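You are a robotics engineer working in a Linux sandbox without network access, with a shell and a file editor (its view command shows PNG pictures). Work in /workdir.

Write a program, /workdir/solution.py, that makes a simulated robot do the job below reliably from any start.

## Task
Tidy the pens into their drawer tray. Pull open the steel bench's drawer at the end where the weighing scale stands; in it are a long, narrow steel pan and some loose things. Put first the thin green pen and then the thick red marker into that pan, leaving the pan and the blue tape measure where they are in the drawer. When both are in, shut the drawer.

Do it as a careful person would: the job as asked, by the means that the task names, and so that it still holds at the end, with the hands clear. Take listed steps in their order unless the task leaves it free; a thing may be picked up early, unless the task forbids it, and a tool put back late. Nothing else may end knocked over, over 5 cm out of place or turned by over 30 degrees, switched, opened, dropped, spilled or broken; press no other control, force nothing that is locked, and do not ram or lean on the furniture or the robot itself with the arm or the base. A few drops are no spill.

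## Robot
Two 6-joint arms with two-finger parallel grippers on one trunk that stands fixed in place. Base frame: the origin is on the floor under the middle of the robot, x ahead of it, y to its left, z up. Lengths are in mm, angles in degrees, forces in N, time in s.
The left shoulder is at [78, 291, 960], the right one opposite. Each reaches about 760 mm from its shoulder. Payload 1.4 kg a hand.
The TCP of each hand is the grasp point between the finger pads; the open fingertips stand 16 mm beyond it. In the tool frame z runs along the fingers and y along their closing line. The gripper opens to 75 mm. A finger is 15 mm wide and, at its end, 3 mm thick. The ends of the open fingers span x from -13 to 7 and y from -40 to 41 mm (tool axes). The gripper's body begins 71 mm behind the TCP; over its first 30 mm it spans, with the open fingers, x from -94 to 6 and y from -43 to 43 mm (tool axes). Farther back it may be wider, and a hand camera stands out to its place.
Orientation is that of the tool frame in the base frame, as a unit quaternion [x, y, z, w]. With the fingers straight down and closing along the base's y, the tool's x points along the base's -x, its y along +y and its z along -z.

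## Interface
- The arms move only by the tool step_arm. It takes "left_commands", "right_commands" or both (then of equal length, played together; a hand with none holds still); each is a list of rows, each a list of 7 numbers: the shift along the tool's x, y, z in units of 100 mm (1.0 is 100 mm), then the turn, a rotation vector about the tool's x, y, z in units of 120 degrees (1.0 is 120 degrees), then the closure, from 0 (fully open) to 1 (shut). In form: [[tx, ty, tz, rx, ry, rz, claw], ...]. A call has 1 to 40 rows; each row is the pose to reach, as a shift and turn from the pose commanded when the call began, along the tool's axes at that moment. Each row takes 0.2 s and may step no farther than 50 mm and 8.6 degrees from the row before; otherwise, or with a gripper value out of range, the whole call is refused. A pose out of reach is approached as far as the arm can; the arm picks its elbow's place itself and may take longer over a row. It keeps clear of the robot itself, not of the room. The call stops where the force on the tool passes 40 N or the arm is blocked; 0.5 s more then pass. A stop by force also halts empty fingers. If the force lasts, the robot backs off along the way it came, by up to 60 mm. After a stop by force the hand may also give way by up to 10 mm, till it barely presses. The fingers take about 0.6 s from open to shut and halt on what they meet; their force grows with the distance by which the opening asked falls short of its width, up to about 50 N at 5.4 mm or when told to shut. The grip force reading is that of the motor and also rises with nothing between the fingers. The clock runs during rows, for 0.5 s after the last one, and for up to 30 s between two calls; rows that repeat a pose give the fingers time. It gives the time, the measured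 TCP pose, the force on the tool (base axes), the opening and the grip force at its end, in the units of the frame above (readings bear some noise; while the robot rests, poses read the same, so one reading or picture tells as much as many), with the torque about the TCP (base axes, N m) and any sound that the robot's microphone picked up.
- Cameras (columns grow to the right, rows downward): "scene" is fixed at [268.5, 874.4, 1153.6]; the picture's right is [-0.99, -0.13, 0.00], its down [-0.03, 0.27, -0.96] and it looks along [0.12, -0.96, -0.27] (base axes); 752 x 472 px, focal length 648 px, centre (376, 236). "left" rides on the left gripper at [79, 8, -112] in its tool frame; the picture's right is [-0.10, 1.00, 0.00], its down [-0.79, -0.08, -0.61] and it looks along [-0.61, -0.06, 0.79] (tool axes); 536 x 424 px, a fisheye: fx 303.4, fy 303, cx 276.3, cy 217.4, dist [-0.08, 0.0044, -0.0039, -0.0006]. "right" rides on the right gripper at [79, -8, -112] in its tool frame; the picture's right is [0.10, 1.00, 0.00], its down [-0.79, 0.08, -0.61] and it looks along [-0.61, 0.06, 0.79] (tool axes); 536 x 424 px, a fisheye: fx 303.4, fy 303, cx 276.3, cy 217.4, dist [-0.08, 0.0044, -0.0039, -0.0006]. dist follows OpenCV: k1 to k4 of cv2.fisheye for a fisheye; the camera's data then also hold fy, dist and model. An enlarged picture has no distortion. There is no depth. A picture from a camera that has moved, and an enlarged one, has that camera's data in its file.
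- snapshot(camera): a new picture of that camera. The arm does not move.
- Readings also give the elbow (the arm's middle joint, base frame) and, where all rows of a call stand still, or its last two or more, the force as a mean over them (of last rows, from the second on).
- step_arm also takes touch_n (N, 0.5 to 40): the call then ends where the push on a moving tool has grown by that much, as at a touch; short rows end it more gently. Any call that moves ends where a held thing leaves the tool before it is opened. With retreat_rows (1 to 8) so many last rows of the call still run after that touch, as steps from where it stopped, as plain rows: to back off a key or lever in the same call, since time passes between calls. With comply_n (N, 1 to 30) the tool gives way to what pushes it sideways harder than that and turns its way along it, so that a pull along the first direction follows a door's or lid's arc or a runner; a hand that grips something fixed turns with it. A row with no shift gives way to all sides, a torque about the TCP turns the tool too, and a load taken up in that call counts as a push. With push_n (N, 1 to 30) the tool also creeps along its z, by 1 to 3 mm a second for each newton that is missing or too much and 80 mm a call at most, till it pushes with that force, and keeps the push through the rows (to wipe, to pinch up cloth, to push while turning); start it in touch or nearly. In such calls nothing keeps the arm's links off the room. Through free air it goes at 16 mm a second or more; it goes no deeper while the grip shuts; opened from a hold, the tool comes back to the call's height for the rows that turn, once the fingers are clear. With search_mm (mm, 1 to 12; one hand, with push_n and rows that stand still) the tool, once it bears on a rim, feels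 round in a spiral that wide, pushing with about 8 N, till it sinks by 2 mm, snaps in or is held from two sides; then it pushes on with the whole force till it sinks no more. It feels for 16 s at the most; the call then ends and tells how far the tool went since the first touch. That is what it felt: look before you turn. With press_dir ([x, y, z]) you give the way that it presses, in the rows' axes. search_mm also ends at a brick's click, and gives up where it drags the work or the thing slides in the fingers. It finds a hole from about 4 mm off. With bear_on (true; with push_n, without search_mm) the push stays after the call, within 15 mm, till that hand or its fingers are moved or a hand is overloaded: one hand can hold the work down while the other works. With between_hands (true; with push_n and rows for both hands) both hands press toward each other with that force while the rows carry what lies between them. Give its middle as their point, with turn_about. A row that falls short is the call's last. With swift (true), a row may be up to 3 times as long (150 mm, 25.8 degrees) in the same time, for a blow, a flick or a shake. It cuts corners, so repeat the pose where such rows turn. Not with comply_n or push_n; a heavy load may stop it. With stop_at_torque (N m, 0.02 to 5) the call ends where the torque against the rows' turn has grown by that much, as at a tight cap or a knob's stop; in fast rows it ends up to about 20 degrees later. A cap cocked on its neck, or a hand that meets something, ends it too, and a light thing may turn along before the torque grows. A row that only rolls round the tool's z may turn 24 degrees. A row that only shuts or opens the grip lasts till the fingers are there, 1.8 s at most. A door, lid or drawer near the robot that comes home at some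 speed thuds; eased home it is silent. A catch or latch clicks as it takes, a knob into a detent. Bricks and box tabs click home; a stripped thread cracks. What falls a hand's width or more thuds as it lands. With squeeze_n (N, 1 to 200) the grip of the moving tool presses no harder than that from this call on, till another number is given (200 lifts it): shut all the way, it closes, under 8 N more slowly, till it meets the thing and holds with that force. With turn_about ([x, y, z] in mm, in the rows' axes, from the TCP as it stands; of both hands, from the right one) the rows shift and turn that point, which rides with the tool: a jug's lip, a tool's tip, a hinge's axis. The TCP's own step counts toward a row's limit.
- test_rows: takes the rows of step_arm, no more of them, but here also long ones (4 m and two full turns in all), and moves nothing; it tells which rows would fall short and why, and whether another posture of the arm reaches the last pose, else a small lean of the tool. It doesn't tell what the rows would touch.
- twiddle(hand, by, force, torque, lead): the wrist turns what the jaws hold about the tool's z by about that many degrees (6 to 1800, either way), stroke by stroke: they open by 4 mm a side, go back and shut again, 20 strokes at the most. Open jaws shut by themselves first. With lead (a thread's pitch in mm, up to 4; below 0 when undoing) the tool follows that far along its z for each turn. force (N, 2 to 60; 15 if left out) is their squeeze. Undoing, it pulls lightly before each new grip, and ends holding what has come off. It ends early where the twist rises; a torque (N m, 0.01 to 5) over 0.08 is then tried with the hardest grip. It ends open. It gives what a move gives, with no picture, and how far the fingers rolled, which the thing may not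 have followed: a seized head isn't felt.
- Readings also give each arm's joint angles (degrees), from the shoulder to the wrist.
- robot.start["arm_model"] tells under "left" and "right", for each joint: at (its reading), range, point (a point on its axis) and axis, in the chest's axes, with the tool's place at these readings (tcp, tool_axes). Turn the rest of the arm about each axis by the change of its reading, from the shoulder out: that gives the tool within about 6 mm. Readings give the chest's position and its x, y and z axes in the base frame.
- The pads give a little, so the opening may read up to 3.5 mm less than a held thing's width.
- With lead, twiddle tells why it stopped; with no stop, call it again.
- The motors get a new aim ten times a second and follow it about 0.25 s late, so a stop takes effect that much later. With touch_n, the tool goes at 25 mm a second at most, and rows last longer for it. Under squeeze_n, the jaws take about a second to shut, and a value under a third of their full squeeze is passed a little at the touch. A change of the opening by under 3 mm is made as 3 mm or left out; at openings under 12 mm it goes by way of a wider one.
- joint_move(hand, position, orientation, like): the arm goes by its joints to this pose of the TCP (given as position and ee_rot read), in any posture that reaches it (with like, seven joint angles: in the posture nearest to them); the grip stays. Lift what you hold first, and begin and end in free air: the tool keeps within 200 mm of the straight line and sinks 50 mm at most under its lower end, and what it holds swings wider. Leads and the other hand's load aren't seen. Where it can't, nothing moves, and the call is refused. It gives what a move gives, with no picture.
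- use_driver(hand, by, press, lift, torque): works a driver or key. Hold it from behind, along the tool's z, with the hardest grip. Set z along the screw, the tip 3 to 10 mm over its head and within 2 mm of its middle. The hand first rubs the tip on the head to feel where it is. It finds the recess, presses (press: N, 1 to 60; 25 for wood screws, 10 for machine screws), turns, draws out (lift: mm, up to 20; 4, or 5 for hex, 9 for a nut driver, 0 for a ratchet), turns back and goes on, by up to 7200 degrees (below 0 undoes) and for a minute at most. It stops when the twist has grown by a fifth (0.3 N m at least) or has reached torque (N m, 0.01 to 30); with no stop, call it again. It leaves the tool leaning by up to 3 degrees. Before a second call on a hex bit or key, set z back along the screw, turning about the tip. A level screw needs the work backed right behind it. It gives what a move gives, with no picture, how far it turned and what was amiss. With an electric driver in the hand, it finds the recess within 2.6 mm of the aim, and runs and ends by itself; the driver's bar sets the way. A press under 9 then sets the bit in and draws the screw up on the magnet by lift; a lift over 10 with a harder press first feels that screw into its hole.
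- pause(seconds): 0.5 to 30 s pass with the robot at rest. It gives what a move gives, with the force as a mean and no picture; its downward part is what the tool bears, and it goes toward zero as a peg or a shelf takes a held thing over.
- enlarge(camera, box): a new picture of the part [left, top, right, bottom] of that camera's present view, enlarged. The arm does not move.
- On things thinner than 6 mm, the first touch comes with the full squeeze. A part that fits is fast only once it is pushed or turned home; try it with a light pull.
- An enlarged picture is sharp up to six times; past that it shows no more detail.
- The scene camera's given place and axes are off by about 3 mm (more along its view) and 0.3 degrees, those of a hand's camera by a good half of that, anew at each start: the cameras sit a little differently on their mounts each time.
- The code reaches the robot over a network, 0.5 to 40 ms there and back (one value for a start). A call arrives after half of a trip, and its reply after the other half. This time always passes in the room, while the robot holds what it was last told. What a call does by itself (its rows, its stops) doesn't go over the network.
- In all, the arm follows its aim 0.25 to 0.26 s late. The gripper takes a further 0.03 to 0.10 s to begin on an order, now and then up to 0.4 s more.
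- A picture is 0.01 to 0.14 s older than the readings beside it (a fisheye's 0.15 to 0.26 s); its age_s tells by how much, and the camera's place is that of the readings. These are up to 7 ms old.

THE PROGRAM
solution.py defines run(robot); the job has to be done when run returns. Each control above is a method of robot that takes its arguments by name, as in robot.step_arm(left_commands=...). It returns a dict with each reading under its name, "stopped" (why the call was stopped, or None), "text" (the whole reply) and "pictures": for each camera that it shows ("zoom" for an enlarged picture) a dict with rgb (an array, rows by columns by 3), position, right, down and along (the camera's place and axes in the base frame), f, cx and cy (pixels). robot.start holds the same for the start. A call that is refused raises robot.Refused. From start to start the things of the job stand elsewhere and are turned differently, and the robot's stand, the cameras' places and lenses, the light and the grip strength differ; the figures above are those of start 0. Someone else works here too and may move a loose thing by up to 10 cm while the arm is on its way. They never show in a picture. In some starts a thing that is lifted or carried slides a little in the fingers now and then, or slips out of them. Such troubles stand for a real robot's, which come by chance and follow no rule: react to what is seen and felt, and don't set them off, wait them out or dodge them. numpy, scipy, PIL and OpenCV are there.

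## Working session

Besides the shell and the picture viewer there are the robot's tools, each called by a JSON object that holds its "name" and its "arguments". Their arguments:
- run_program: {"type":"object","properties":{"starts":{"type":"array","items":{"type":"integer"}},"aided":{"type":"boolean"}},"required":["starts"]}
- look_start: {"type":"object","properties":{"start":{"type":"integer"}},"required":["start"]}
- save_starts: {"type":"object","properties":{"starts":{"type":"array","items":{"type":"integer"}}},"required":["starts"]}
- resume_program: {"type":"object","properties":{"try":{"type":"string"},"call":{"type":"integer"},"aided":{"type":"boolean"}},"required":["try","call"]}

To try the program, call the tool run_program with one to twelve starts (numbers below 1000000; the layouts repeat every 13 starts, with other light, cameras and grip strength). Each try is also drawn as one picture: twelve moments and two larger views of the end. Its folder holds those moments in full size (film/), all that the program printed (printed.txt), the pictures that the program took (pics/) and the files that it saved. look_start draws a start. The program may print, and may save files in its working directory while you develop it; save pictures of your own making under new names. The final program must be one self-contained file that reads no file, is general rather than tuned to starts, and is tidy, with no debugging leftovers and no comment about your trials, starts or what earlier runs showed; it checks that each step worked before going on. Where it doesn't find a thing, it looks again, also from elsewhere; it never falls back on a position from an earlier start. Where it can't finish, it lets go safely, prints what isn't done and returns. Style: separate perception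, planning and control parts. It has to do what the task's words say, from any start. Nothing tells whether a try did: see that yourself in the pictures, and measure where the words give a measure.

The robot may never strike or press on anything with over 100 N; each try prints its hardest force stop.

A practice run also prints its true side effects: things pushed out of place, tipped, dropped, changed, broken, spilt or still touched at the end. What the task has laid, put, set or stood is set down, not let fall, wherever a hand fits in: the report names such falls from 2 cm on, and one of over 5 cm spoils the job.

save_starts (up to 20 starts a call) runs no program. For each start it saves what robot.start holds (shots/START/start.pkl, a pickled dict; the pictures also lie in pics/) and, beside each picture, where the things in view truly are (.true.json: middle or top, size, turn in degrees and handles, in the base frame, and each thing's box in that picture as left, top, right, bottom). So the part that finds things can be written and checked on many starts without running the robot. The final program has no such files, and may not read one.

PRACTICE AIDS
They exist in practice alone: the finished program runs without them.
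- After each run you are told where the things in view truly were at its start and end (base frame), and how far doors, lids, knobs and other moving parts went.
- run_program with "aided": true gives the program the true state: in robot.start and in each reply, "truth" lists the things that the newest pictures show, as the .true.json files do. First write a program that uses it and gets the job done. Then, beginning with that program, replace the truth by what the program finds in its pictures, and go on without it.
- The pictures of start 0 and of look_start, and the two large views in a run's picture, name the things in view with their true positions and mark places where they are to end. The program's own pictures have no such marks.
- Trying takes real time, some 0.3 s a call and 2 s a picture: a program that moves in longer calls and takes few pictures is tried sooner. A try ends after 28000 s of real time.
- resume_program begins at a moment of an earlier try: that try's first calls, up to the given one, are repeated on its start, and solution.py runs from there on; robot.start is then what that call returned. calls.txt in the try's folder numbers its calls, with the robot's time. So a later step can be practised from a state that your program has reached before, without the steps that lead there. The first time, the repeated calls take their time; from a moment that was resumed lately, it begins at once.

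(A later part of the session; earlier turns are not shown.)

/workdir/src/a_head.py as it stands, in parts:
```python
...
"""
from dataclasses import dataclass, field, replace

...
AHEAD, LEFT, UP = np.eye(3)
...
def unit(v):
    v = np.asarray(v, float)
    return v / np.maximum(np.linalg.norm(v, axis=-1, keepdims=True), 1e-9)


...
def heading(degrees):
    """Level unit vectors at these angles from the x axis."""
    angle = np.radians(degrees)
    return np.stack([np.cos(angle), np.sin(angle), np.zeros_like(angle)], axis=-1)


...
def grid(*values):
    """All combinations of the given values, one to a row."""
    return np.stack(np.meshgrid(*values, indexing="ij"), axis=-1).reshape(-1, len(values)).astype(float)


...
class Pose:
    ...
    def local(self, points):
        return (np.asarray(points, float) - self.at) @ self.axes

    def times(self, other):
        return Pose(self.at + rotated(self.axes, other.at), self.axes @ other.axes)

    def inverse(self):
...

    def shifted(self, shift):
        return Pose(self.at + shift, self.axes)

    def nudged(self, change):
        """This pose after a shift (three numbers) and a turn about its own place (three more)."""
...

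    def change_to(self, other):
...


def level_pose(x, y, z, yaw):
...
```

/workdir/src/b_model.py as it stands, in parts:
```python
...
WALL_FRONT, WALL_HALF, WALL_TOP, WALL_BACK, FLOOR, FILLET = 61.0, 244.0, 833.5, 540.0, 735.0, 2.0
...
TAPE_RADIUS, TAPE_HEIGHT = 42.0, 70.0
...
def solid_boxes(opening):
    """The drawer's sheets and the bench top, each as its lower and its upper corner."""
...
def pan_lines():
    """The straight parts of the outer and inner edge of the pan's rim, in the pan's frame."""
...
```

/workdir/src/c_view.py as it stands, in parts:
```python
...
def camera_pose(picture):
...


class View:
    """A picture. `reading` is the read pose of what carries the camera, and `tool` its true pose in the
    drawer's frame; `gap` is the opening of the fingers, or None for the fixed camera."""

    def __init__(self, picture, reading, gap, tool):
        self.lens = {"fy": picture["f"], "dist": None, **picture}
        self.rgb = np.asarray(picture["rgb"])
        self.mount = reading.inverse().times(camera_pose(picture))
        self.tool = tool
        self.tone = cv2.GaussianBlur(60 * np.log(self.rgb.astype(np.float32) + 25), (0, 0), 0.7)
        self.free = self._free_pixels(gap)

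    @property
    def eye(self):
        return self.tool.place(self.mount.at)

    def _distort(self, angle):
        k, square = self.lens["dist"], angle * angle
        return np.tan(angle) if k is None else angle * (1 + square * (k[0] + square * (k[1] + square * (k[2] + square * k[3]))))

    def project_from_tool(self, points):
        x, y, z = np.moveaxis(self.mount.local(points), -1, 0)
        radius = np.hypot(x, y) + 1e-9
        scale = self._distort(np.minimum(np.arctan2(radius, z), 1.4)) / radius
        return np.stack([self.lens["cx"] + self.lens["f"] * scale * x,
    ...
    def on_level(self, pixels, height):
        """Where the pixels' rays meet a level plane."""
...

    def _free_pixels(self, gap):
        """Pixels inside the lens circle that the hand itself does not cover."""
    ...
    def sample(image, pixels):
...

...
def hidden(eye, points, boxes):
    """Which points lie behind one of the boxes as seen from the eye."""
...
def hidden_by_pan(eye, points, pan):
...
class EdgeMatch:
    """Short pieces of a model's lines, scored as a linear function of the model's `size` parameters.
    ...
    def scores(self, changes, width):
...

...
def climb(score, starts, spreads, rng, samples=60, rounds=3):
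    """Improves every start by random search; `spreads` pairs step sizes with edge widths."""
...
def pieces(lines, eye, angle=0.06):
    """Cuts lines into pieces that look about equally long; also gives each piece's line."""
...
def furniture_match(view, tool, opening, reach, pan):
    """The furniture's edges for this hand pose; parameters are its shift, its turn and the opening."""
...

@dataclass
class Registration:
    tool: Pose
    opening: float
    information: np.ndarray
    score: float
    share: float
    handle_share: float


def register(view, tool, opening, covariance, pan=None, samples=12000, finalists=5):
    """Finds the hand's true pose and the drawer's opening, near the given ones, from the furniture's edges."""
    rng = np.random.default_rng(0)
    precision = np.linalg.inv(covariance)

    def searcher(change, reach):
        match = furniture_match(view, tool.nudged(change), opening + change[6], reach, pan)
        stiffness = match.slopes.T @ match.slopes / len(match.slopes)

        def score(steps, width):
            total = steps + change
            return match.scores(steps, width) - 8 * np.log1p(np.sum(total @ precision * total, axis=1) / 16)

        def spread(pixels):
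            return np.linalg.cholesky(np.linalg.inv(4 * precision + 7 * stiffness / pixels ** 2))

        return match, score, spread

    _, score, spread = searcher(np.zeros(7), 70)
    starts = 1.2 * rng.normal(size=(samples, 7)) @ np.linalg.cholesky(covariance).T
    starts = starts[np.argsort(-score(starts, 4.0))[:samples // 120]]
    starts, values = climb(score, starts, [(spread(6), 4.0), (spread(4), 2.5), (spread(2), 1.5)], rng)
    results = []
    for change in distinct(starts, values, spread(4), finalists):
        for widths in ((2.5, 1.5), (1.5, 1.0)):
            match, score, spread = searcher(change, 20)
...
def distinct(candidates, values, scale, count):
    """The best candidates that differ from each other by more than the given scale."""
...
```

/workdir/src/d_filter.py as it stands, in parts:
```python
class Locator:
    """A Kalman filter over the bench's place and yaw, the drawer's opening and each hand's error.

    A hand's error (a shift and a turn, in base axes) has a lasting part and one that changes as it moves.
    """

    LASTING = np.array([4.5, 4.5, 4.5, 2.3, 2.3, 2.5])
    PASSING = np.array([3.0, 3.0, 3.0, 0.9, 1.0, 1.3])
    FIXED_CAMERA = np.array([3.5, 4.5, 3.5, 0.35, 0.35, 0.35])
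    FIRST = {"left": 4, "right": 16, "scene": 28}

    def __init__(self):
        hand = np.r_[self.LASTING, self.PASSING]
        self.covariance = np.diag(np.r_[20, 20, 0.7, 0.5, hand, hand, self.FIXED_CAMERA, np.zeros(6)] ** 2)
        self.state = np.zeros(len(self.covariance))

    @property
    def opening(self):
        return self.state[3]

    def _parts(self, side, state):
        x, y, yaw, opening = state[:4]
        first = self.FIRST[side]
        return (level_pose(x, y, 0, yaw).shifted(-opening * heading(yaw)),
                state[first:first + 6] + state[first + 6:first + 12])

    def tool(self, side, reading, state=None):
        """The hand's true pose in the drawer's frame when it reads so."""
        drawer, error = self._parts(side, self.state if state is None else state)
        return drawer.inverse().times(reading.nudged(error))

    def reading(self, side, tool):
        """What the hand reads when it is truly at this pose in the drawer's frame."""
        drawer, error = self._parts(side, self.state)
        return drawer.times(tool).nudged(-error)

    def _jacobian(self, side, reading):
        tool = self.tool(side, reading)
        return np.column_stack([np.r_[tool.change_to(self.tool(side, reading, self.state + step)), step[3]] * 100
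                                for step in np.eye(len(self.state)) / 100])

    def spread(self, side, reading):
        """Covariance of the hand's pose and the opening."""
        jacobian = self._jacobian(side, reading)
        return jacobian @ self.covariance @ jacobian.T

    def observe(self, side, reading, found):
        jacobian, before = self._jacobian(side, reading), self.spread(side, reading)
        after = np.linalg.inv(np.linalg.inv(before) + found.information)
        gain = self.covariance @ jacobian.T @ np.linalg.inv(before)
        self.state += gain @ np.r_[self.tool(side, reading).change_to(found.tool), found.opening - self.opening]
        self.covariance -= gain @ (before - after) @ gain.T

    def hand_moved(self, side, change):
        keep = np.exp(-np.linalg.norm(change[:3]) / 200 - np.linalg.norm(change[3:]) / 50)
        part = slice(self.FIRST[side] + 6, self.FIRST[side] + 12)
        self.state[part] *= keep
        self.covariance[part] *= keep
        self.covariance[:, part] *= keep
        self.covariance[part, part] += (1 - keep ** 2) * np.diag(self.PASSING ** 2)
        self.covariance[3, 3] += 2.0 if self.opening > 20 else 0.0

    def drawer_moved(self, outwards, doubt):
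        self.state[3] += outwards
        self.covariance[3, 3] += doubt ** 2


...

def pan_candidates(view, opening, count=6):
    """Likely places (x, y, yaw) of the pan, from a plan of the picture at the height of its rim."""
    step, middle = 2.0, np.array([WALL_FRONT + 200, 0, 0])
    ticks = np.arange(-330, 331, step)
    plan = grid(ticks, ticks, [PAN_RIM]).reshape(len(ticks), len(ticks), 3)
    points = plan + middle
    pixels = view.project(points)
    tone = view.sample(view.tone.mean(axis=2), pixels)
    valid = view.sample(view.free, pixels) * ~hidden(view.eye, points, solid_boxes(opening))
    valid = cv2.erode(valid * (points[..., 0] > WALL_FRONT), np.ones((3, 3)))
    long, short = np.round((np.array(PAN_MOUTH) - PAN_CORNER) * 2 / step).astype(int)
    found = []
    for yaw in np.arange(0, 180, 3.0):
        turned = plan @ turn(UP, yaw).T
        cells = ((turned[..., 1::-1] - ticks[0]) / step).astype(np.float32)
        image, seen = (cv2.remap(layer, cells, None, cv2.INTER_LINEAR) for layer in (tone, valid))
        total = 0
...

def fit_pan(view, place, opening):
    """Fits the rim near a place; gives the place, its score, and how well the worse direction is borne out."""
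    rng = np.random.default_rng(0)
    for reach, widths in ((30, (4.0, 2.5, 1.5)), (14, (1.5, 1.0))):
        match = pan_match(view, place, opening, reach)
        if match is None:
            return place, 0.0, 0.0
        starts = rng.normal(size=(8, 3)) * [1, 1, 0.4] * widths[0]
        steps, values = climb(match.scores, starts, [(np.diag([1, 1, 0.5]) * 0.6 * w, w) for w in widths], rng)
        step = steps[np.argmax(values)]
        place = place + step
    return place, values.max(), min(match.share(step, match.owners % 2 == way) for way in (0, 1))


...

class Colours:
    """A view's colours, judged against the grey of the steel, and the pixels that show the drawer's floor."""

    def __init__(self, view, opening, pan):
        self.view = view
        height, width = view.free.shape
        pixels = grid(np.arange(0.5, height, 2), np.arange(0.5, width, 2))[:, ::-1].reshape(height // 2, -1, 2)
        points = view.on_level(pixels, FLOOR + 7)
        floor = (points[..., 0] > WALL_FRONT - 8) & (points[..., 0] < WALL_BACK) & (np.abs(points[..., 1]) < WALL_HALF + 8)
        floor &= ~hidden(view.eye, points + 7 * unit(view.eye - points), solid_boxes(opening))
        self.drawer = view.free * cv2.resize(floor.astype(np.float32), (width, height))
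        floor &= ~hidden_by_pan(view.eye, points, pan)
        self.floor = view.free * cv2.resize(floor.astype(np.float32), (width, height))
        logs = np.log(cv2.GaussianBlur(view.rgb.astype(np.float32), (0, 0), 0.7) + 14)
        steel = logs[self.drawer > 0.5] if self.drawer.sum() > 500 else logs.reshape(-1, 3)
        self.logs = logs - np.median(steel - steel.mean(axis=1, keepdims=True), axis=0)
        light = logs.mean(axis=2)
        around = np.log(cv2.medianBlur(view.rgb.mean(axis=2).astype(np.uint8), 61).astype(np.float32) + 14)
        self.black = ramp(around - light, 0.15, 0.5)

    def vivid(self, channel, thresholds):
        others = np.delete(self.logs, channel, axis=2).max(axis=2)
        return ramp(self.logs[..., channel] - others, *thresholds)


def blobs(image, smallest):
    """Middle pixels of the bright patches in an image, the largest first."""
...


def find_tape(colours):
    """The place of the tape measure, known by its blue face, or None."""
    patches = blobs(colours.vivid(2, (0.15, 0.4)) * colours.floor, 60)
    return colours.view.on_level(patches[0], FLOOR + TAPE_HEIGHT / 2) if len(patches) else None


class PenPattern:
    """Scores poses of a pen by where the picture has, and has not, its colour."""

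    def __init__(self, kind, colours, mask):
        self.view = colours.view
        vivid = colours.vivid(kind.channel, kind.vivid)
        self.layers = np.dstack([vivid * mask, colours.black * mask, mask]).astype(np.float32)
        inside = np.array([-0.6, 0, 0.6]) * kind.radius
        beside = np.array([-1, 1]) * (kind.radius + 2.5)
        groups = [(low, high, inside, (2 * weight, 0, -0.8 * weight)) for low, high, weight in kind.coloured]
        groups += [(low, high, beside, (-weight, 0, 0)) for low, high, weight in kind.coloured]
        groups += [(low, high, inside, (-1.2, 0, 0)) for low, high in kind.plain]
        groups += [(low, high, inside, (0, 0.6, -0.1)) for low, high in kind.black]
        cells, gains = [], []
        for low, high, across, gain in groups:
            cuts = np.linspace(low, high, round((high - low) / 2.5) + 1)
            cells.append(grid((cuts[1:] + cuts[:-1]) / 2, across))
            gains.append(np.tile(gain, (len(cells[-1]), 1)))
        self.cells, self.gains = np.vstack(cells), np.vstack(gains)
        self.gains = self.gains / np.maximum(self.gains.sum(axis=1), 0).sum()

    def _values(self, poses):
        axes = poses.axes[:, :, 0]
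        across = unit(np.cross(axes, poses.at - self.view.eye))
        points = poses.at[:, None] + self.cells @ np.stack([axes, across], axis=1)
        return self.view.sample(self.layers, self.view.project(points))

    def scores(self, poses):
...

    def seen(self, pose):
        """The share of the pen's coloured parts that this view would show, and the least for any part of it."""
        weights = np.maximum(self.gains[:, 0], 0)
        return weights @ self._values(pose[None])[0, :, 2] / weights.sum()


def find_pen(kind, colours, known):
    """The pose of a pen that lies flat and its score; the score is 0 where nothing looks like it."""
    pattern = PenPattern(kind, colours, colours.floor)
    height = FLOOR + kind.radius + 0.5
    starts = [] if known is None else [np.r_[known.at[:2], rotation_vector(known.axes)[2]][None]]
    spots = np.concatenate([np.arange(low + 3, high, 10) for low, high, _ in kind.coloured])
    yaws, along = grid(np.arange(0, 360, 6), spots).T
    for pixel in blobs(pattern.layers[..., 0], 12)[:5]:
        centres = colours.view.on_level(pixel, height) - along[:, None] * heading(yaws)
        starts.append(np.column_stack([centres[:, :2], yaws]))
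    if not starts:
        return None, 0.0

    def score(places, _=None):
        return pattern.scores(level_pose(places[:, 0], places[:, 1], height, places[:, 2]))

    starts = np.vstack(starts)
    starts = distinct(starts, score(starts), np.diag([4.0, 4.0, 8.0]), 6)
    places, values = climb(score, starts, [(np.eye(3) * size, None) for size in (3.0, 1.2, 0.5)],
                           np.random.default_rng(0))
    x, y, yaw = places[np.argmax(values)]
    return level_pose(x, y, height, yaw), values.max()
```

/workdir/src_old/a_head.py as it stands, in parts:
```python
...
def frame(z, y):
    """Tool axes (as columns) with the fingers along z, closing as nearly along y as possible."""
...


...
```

View /workdir/dev/m.png

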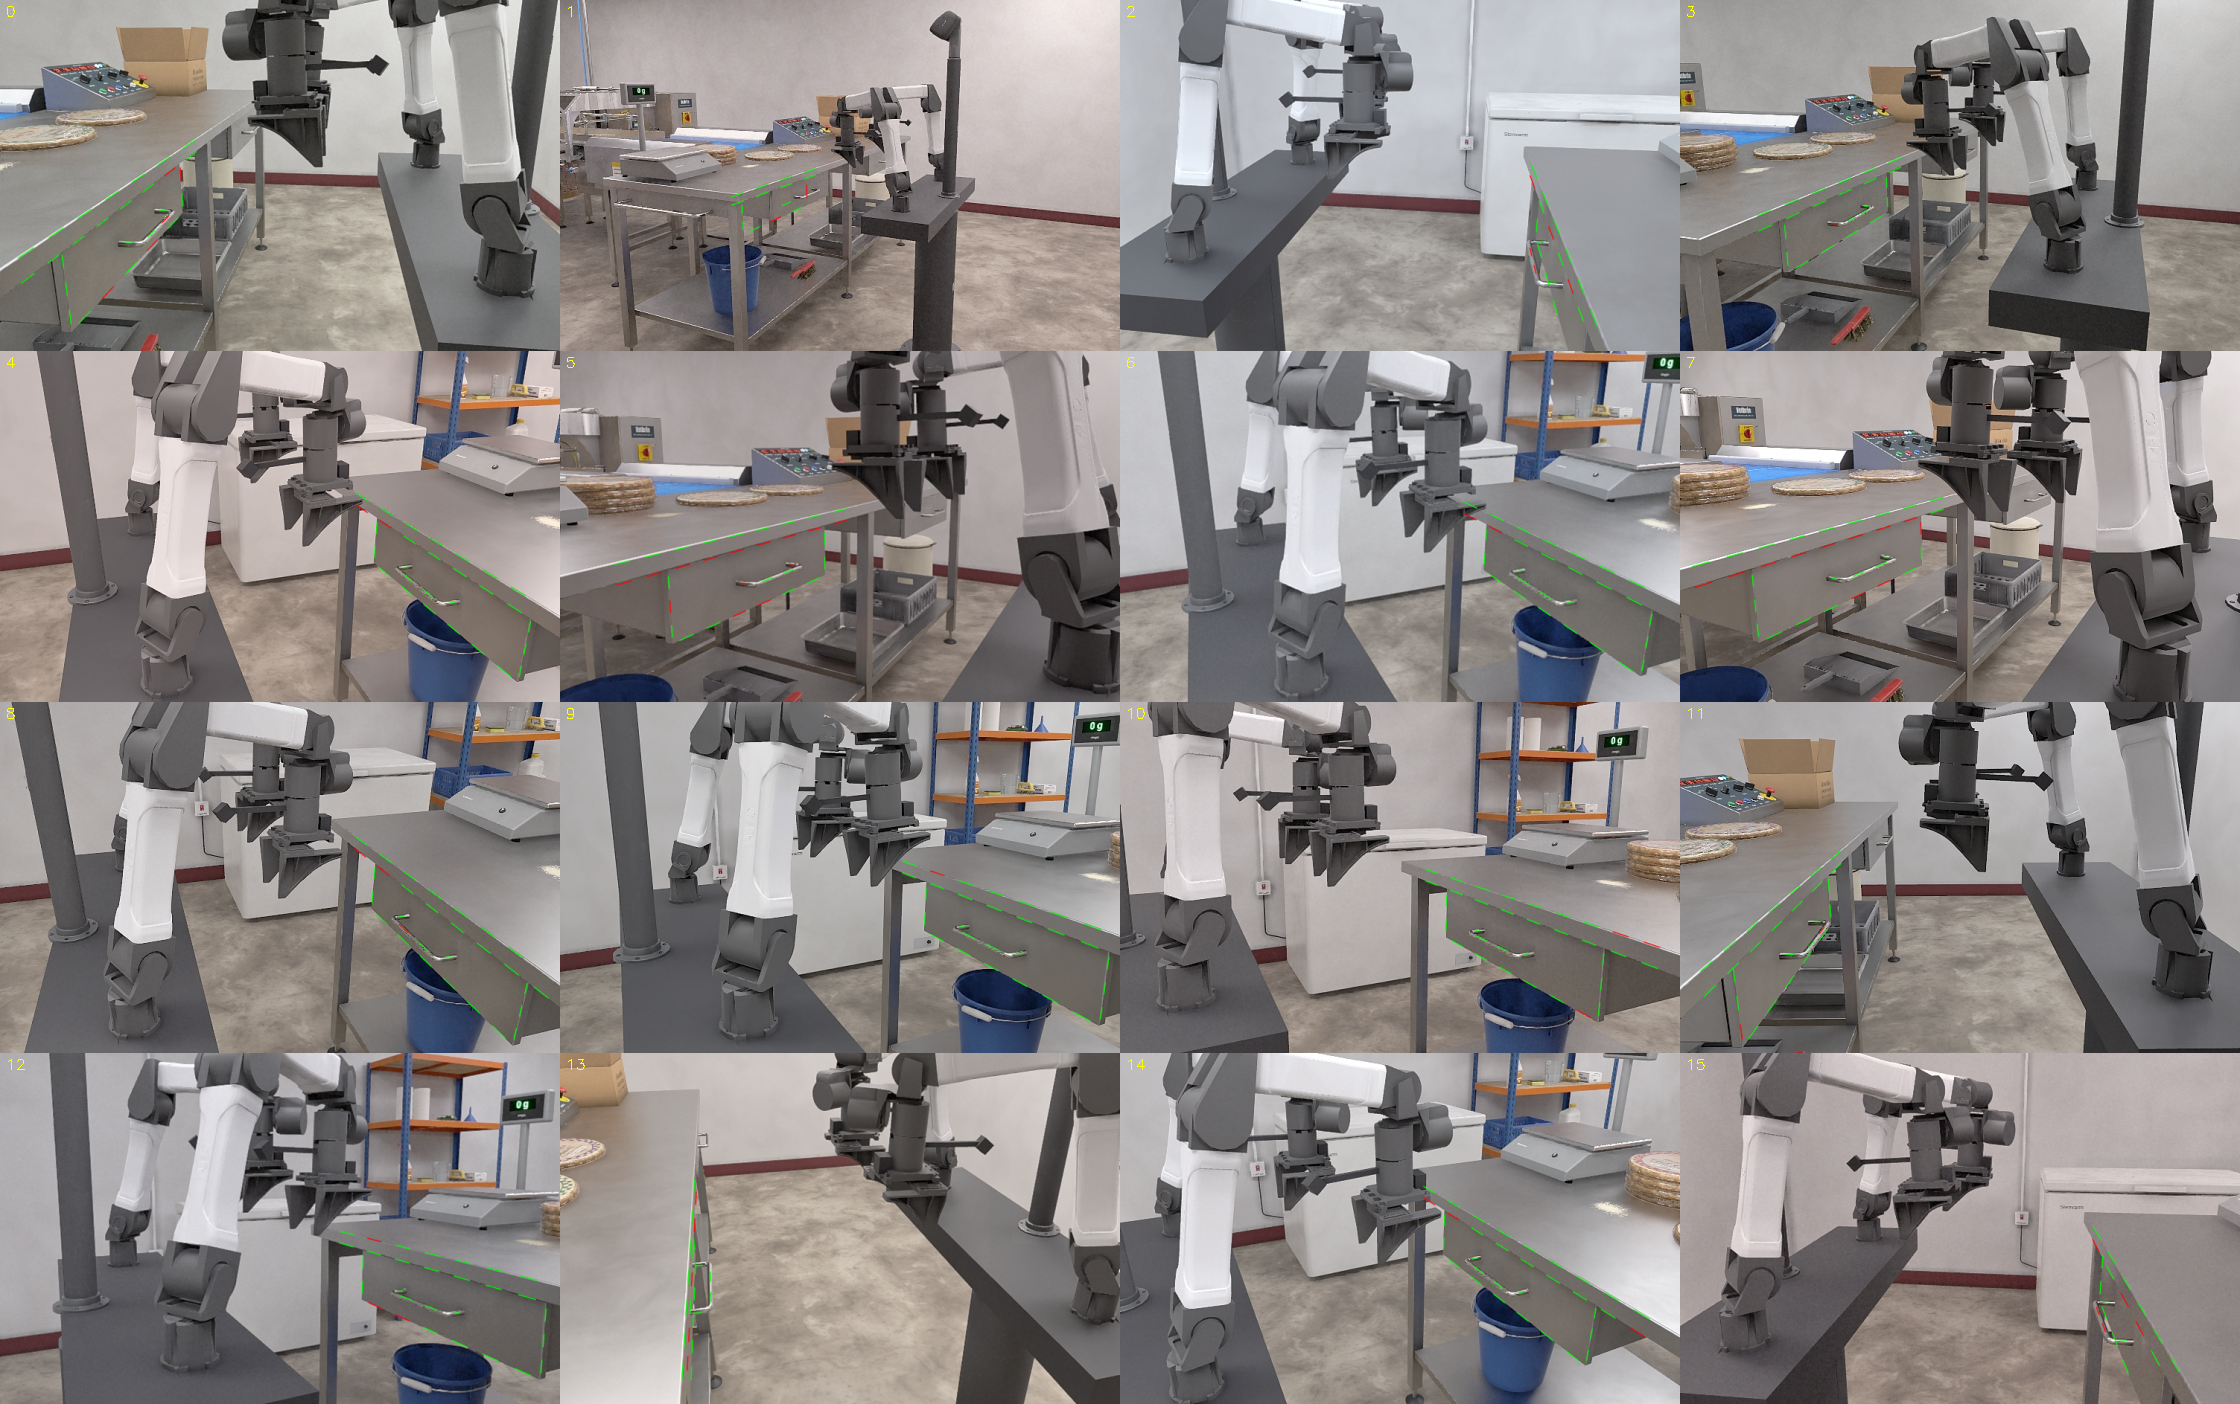

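```bash
cd /workdir && python - <<'EOF'
s=open('src/c_view.py').read()
old=s[s.index('class View:'):s.index('    @property\n    def eye')]
new='''class View:
    """A camera's picture. `reading` is the read pose of the hand that carries it (or of the fixed camera).

    Once the view is located, `tool` is that pose as it truly is in the drawer's frame, and `opening`
    tells how far the drawer was out.
    """

    def __init__(self, source, picture, reading, gap=None):
        self.source, self.reading = source, reading
        self.tool, self.opening = None, 0.0
        self.lens = {"fy": picture["f"], "dist": None, **picture}
        self.rgb = np.asarray(picture["rgb"])
        self.mount = reading.inverse().times(camera_pose(picture))
        self.tone = cv2.GaussianBlur(60 * np.log(self.rgb.astype(np.float32) + 25), (0, 0), 0.7)
        self.free = self._free_pixels(gap)

'''
s=s.replace(old,new)
open('src/c_view.py','w').write(s)

s=open('src/d_filter.py').read()
old=s[:s.index('def pan_candidates')]
new='''class Locator:
    """A Kalman filter over the bench's place and yaw, the drawer's opening and each source's pose error.

    An error (a shift and a turn, in base axes) has a lasting part and one that changes as the hand moves.
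    """

    LASTING = np.array([4.5, 4.5, 4.5, 2.3, 2.3, 2.5])
    PASSING = np.array([3.0, 3.0, 3.0, 0.9, 1.0, 1.3])
    FIXED_CAMERA = np.array([3.5, 4.5, 3.5, 0.35, 0.35, 0.35])
    FIRST = {"left": 4, "right": 16, "scene": 28}

    def __init__(self, handle):
        hand = np.r_[self.LASTING, self.PASSING]
        self.covariance = np.diag(np.r_[15, 20, 0.5, 0.5, hand, hand, self.FIXED_CAMERA, np.zeros(6)] ** 2)
        self.state = np.r_[handle, np.zeros(len(self.covariance) - 2)]
        self.last_readings = {}

    @property
    def opening(self):
        return self.state[3]

    @property
    def handle(self):
        """The handle's x and y in the base frame."""
        return self._parts("scene", self.state)[0].at[:2]

    def _parts(self, source, state):
        x, y, yaw, opening = state[:4]
        first = self.FIRST[source]
        return (level_pose(x, y, 0, yaw).shifted(-opening * heading(yaw)),
                state[first:first + 6] + state[first + 6:first + 12])

    def tool(self, source, reading, change=0.0):
        """The hand's true pose in the drawer's frame when it reads so."""
        drawer, error = self._parts(source, self.state + change)
        return drawer.inverse().times(reading.nudged(error))

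    def reading(self, source, tool):
        """What the hand reads when it is truly at this pose in the drawer's frame."""
        drawer, error = self._parts(source, self.state)
        return drawer.times(tool).nudged(-error)

    def drawer_moved(self, outwards, doubt):
        self.state[3] += outwards
        self.covariance[3, 3] += doubt ** 2

    def _passing(self, source):
        return slice(self.FIRST[source] + 6, self.FIRST[source] + 12)

    def _allow_for_motion(self, view):
        change = self.last_readings.get(view.source, view.reading).change_to(view.reading)
        self.last_readings[view.source] = view.reading
        keep = np.exp(-np.linalg.norm(change[:3]) / 200 - np.linalg.norm(change[3:]) / 50)
        part = self._passing(view.source)
        self.state[part] *= keep
        self.covariance[part] *= keep
        self.covariance[:, part] *= keep
        self.covariance[part, part] += (1 - keep ** 2) * np.diag(self.PASSING ** 2)
        self.drawer_moved(0.0, 1.4 * (self.opening > 20))

    def _jacobian(self, view):
        tool = self.tool(view.source, view.reading)
        return np.column_stack([np.r_[tool.change_to(self.tool(view.source, view.reading, step)), step[3]] * 100
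                                for step in np.eye(len(self.state)) / 100])

    def match(self, view, pan=None):
        """Fits the furniture to the view, as far from the present estimate as its doubt allows."""
        self._allow_for_motion(view)
        jacobian = self._jacobian(view)
        return register(view, self.tool(view.source, view.reading), self.opening,
                        jacobian @ self.covariance @ jacobian.T, pan)

    def learn(self, view, found):
        jacobian = self._jacobian(view)
        before = jacobian @ self.covariance @ jacobian.T
        after = np.linalg.inv(np.linalg.inv(before) + found.information)
        gain = self.covariance @ jacobian.T @ np.linalg.inv(before)
        self.state += gain @ np.r_[self.tool(view.source, view.reading).change_to(found.tool),
                                   found.opening - self.opening]
        self.covariance -= gain @ (before - after) @ gain.T
        return found

    def locate(self, view, pan):
        """Gives the view its true pose; a poor fit is tried again with more doubt."""
        found = self.match(view, pan)
        if found.share < 0.68:
            doubting, part = deepcopy(self), self._passing(view.source)
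            doubting.covariance[part, part] += np.diag(self.LASTING ** 2) * 2
            doubting.drawer_moved(0.0, 6.0 * (self.opening > 20))
            other = doubting.match(view, pan)
            if other.score > found.score + 4:
                self.covariance, found = doubting.covariance, other
        if found.share > 0.42:
            self.learn(view, found)
        view.tool, view.opening = self.tool(view.source, view.reading), self.opening
        return found


# ======================================================================================
# Perception: finding the drawer and the things in it
# ======================================================================================

def handle_candidates(view):
    """Likely places of the shut drawer's handle: sought at all distances, then along the bench."""
    def fit_at(distance):
        locator = Locator([distance, 0.0])
        return locator.learn(view, locator.match(view)), locator.handle

    def edge_score(tool):
        return furniture_match(view, tool, 0.0, 20, None).scores(grid([-3, 0, 3], [-4, 0, 4], *[[0]] * 5), 2.5).max()

    places = []
    for found, handle in sorted(map(fit_at, range(540, 790, 35)), key=lambda fit: -fit[0].score)[:3]:
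        shifts = sorted(range(-252, 253, 12), key=lambda shift: -edge_score(found.tool.shifted(shift * LEFT)))
        places += [handle - [0, shift] for shift in shifts[:2]]
    return places


def find_drawer(views):
    """A Locator for the place of the shut drawer that suits all views best, or None if none shows it well."""
    def trial(handle):
        locator = Locator(handle)
        return locator, [locator.learn(view, locator.match(view)) for view in views]

    locator, fits = max((trial(place) for view in views[:2] for place in handle_candidates(view)),
                        key=lambda result: sum(fit.score for fit in result[1]))
    return locator if any(fit.score > 15 and fit.share > 0.55 and fit.handle_share > 0.3 for fit in fits) else None


def pan_match(view, place, reach):
    """The rim's edges for a pan at x, y and yaw, if any are in view; the parameters are changes of these."""
    pan = pose_of(place, 0)
    eye, lines = pan.local(view.eye), pan_lines()
    ends, owners = pieces(lines, eye)
    keep = ~hidden(view.eye, pan.place(ends.mean(axis=1)), solid_boxes(view.opening))

    def project(change, points, _):
        return view.project(pose_of(place + change, 0).place(points))

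    return EdgeMatch(view, eye, lines, ends[keep], owners[keep], project, 3, reach) if keep.sum() > 3 else None


'''
s=s.replace(old,new)
s=s.replace('def pan_candidates(view, opening, count=6):','def pan_candidates(view, count=5):')
s=s.replace("valid = view.sample(view.free, pixels) * ~hidden(view.eye, points, solid_boxes(opening))","valid = view.sample(view.free, pixels) * ~hidden(view.eye, points, solid_boxes(view.opening))")
old=s[s.index('def fit_pan'):s.index('class Colours')]
new='''@dataclass
class Sighting:
    """A thing's pose, the score of its fit, and the share of its features that the pictures bear out."""
    pose: Pose = None
    score: float = 0.0
    share: float = 0.0


def fit_pan(views, place):
    """Fits the rim near a place; the share is that of the ends or of the sides, whichever is less."""
    rng = np.random.default_rng(0)
    for reach, widths in ((30, (4.0, 2.5, 1.5)), (14, (1.5, 1.0))):
        matches = [match for match in (pan_match(view, place, reach) for view in views) if match]
        if not matches:
            return Sighting(pose_of(place, 0))
        starts = rng.normal(size=(8, 3)) * [1, 1, 0.4] * widths[0]
        steps, values = climb(lambda changes, width: sum(match.scores(changes, width) for match in matches),
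                              starts, [(np.diag([0.6, 0.6, 0.3]) * width, width) for width in widths], rng)
        step = steps[np.argmax(values)]
        place = place + step
    share = min(max(match.share(step, match.owners % 2 == way) for match in matches) for way in (0, 1))
    return Sighting(pose_of(place, 0), values.max(), share)


def find_pan(views, known=None):
    """The pan as the views show it. It is taken to be near a known pose unless another fits clearly better."""
    best = max((fit_pan(views, place) for view in views[-3:] for place in pan_candidates(view)),
               key=lambda sighting: sighting.score)
    if known is None:
        return best
    near = fit_pan(views, place_of(known))
    return best if best.score > max(1.25 * near.score + 2, 12) and best.share > 0.42 else near


'''
s=s.replace(old,new)
s=s.replace('''    def __init__(self, view, opening, pan):
        self.view = view
        height''','''    def __init__(self, view, pan):
        self.view = view
        height''')
old=s[s.index("        floor = (points[..., 0] > WALL_FRONT - 8)"):s.index("        self.logs = ")]
new='''        floor = (points[..., 0] > WALL_FRONT - 8) & (points[..., 0] < WALL_BACK)
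        floor &= np.abs(points[..., 1]) < WALL_HALF + 8
        floor &= ~hidden(view.eye, points + 7 * unit(view.eye - points), solid_boxes(view.opening))
        floor &= ~hidden_by_pan(view.eye, points, pan)
        self.floor = view.free * cv2.resize(floor.astype(np.float32), (width, height))
        logs = np.log(cv2.GaussianBlur(view.rgb.astype(np.float32), (0, 0), 0.7) + 14)
        steel = logs[self.floor > 0.5] if self.floor.sum() > 500 else logs.reshape(-1, 3)
'''
s=s.replace(old,new)
old=s[s.index("def find_tape"):s.index("    def _values")]
new='''def find_tape(colours):
    """The place of the tape measure, known by the blue on its near side, or None."""
    view = colours.view
    for pixel in blobs(colours.vivid(2, (0.15, 0.4)) * colours.floor, 60):
        place = view.on_level(pixel, FLOOR + TAPE_HEIGHT / 2)
        place += 15 * unit((place - view.eye) * [1, 1, 0])
        if abs(place[1]) < WALL_HALF - 25:
            return place
    return None


class PenPattern:
    """Scores poses of a pen by where the picture has, and has not, its colour."""

    def __init__(self, kind, colours):
        self.view, mask = colours.view, colours.floor
        vivid = colours.vivid(kind.channel, kind.vivid)
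        self.layers = np.dstack([vivid * mask, colours.black * mask, mask]).astype(np.float32)
        inside = np.array([-0.6, 0, 0.6]) * kind.radius
        beside = np.array([-1, 1]) * (kind.radius + 2.5)
        groups = [(low, high, inside, (2 * weight, 0, -0.8 * weight)) for low, high, weight in kind.coloured]
        groups += [(low, high, beside, (-weight, 0, 0)) for low, high, weight in kind.coloured]
        groups += [(low, high, inside, (-1.2, 0, 0)) for low, high in kind.plain]
        groups += [(low, high, inside, (0, 0.6, -0.1)) for low, high in kind.black]
        cells, gains = [], []
        for low, high, across, gain in groups:
            cuts = np.linspace(low, high, round((high - low) / 2.5) + 1)
            cells.append(grid((cuts[1:] + cuts[:-1]) / 2, across))
            gains.append(np.tile(gain, (len(cells[-1]), 1)))
        self.cells, self.gains = np.vstack(cells), np.vstack(gains)
        self.gains = self.gains / np.maximum(self.gains.sum(axis=1), 0).sum()

'''
s=s.replace(old,new)
old=s[s.index("    def seen(self, pose):"):]
new='''    def seen(self, pose):
        """The share of the pen's coloured parts that this view would show."""
        weights = np.maximum(self.gains[:, 0], 0)
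        return weights @ self._values(pose[None])[0, :, 2] / weights.sum()


def find_pen(kind, colours, known=None):
    """The best fit of a pen that lies flat. It stays near a known pose unless another fits clearly better."""
    pattern, height = PenPattern(kind, colours), FLOOR + kind.radius + 0.5

    def fit(starts, stiffness=0.0):
        def score(places, _=None):
            return pattern.scores(pose_of(places, height)) - stiffness * np.sum((places - starts[0]) ** 2, axis=1)

        chosen = distinct(starts, score(starts), np.diag([4.0, 4.0, 8.0]), 6)
        places, values = climb(score, chosen, [(np.eye(3) * size, None) for size in (3.0, 1.2, 0.5)],
                               np.random.default_rng(0))
        pose = pose_of(places[np.argmax(values)], height)
        return Sighting(pose, pattern.scores(pose[None])[0], pattern.seen(pose))

    spots = np.concatenate([np.arange(low + 3, high, 10) for low, high, _ in kind.coloured])
    yaws, along = grid(np.arange(0, 360, 6), spots).T
    starts = [np.column_stack([(colours.view.on_level(pixel, height) - along[:, None] * heading(yaws))[:, :2], yaws])
              for pixel in blobs(pattern.layers[..., 0], 12)[:5]]
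    best = fit(np.vstack(starts)) if starts else Sighting()
    if known is None:
        return best
    near = fit(place_of(known)[None], 0.0007)
    return best if best.score > max(near.score + 0.15, 0.3) else near
'''
s=s.replace(old,new)
open('src/d_filter.py','w').write(s)

s=open('src/a_head.py').read()
s=s.replace('from dataclasses import dataclass, field, replace','from copy import deepcopy\nfrom dataclasses import dataclass, field')
s=s.rstrip('\n')+'''


def pose_of(places, height):
    """Level poses from their x, y and yaw."""
    return level_pose(places[..., 0], places[..., 1], height, places[..., 2])


def place_of(pose):
    return np.r_[pose.at[:2], np.degrees(np.arctan2(pose.axes[1, 0], pose.axes[0, 0]))]


def straight(start, goal, count=120):
    """Poses at even steps from one pose to another."""
    return start.nudged(np.outer(np.linspace(0, 1, count), start.change_to(goal)))


'''
open('src/a_head.py','w').write(s)
EOF
tail -c 300 src/b_model.py | cat -A | tail -5; tail -c 200 src/c_view.py | cat -A | tail -4
```

```text
            return False$
        ends = self.pan.local(self.pens[kind].place(np.outer([-1, 1], kind.half_length * AHEAD)))$
        return bool(np.all(outline_distance(ends, PAN_MOUTH, PAN_CORNER) < 0))$
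$
$
            chosen.append(index)$
    return candidates[chosen]$
$
$
```

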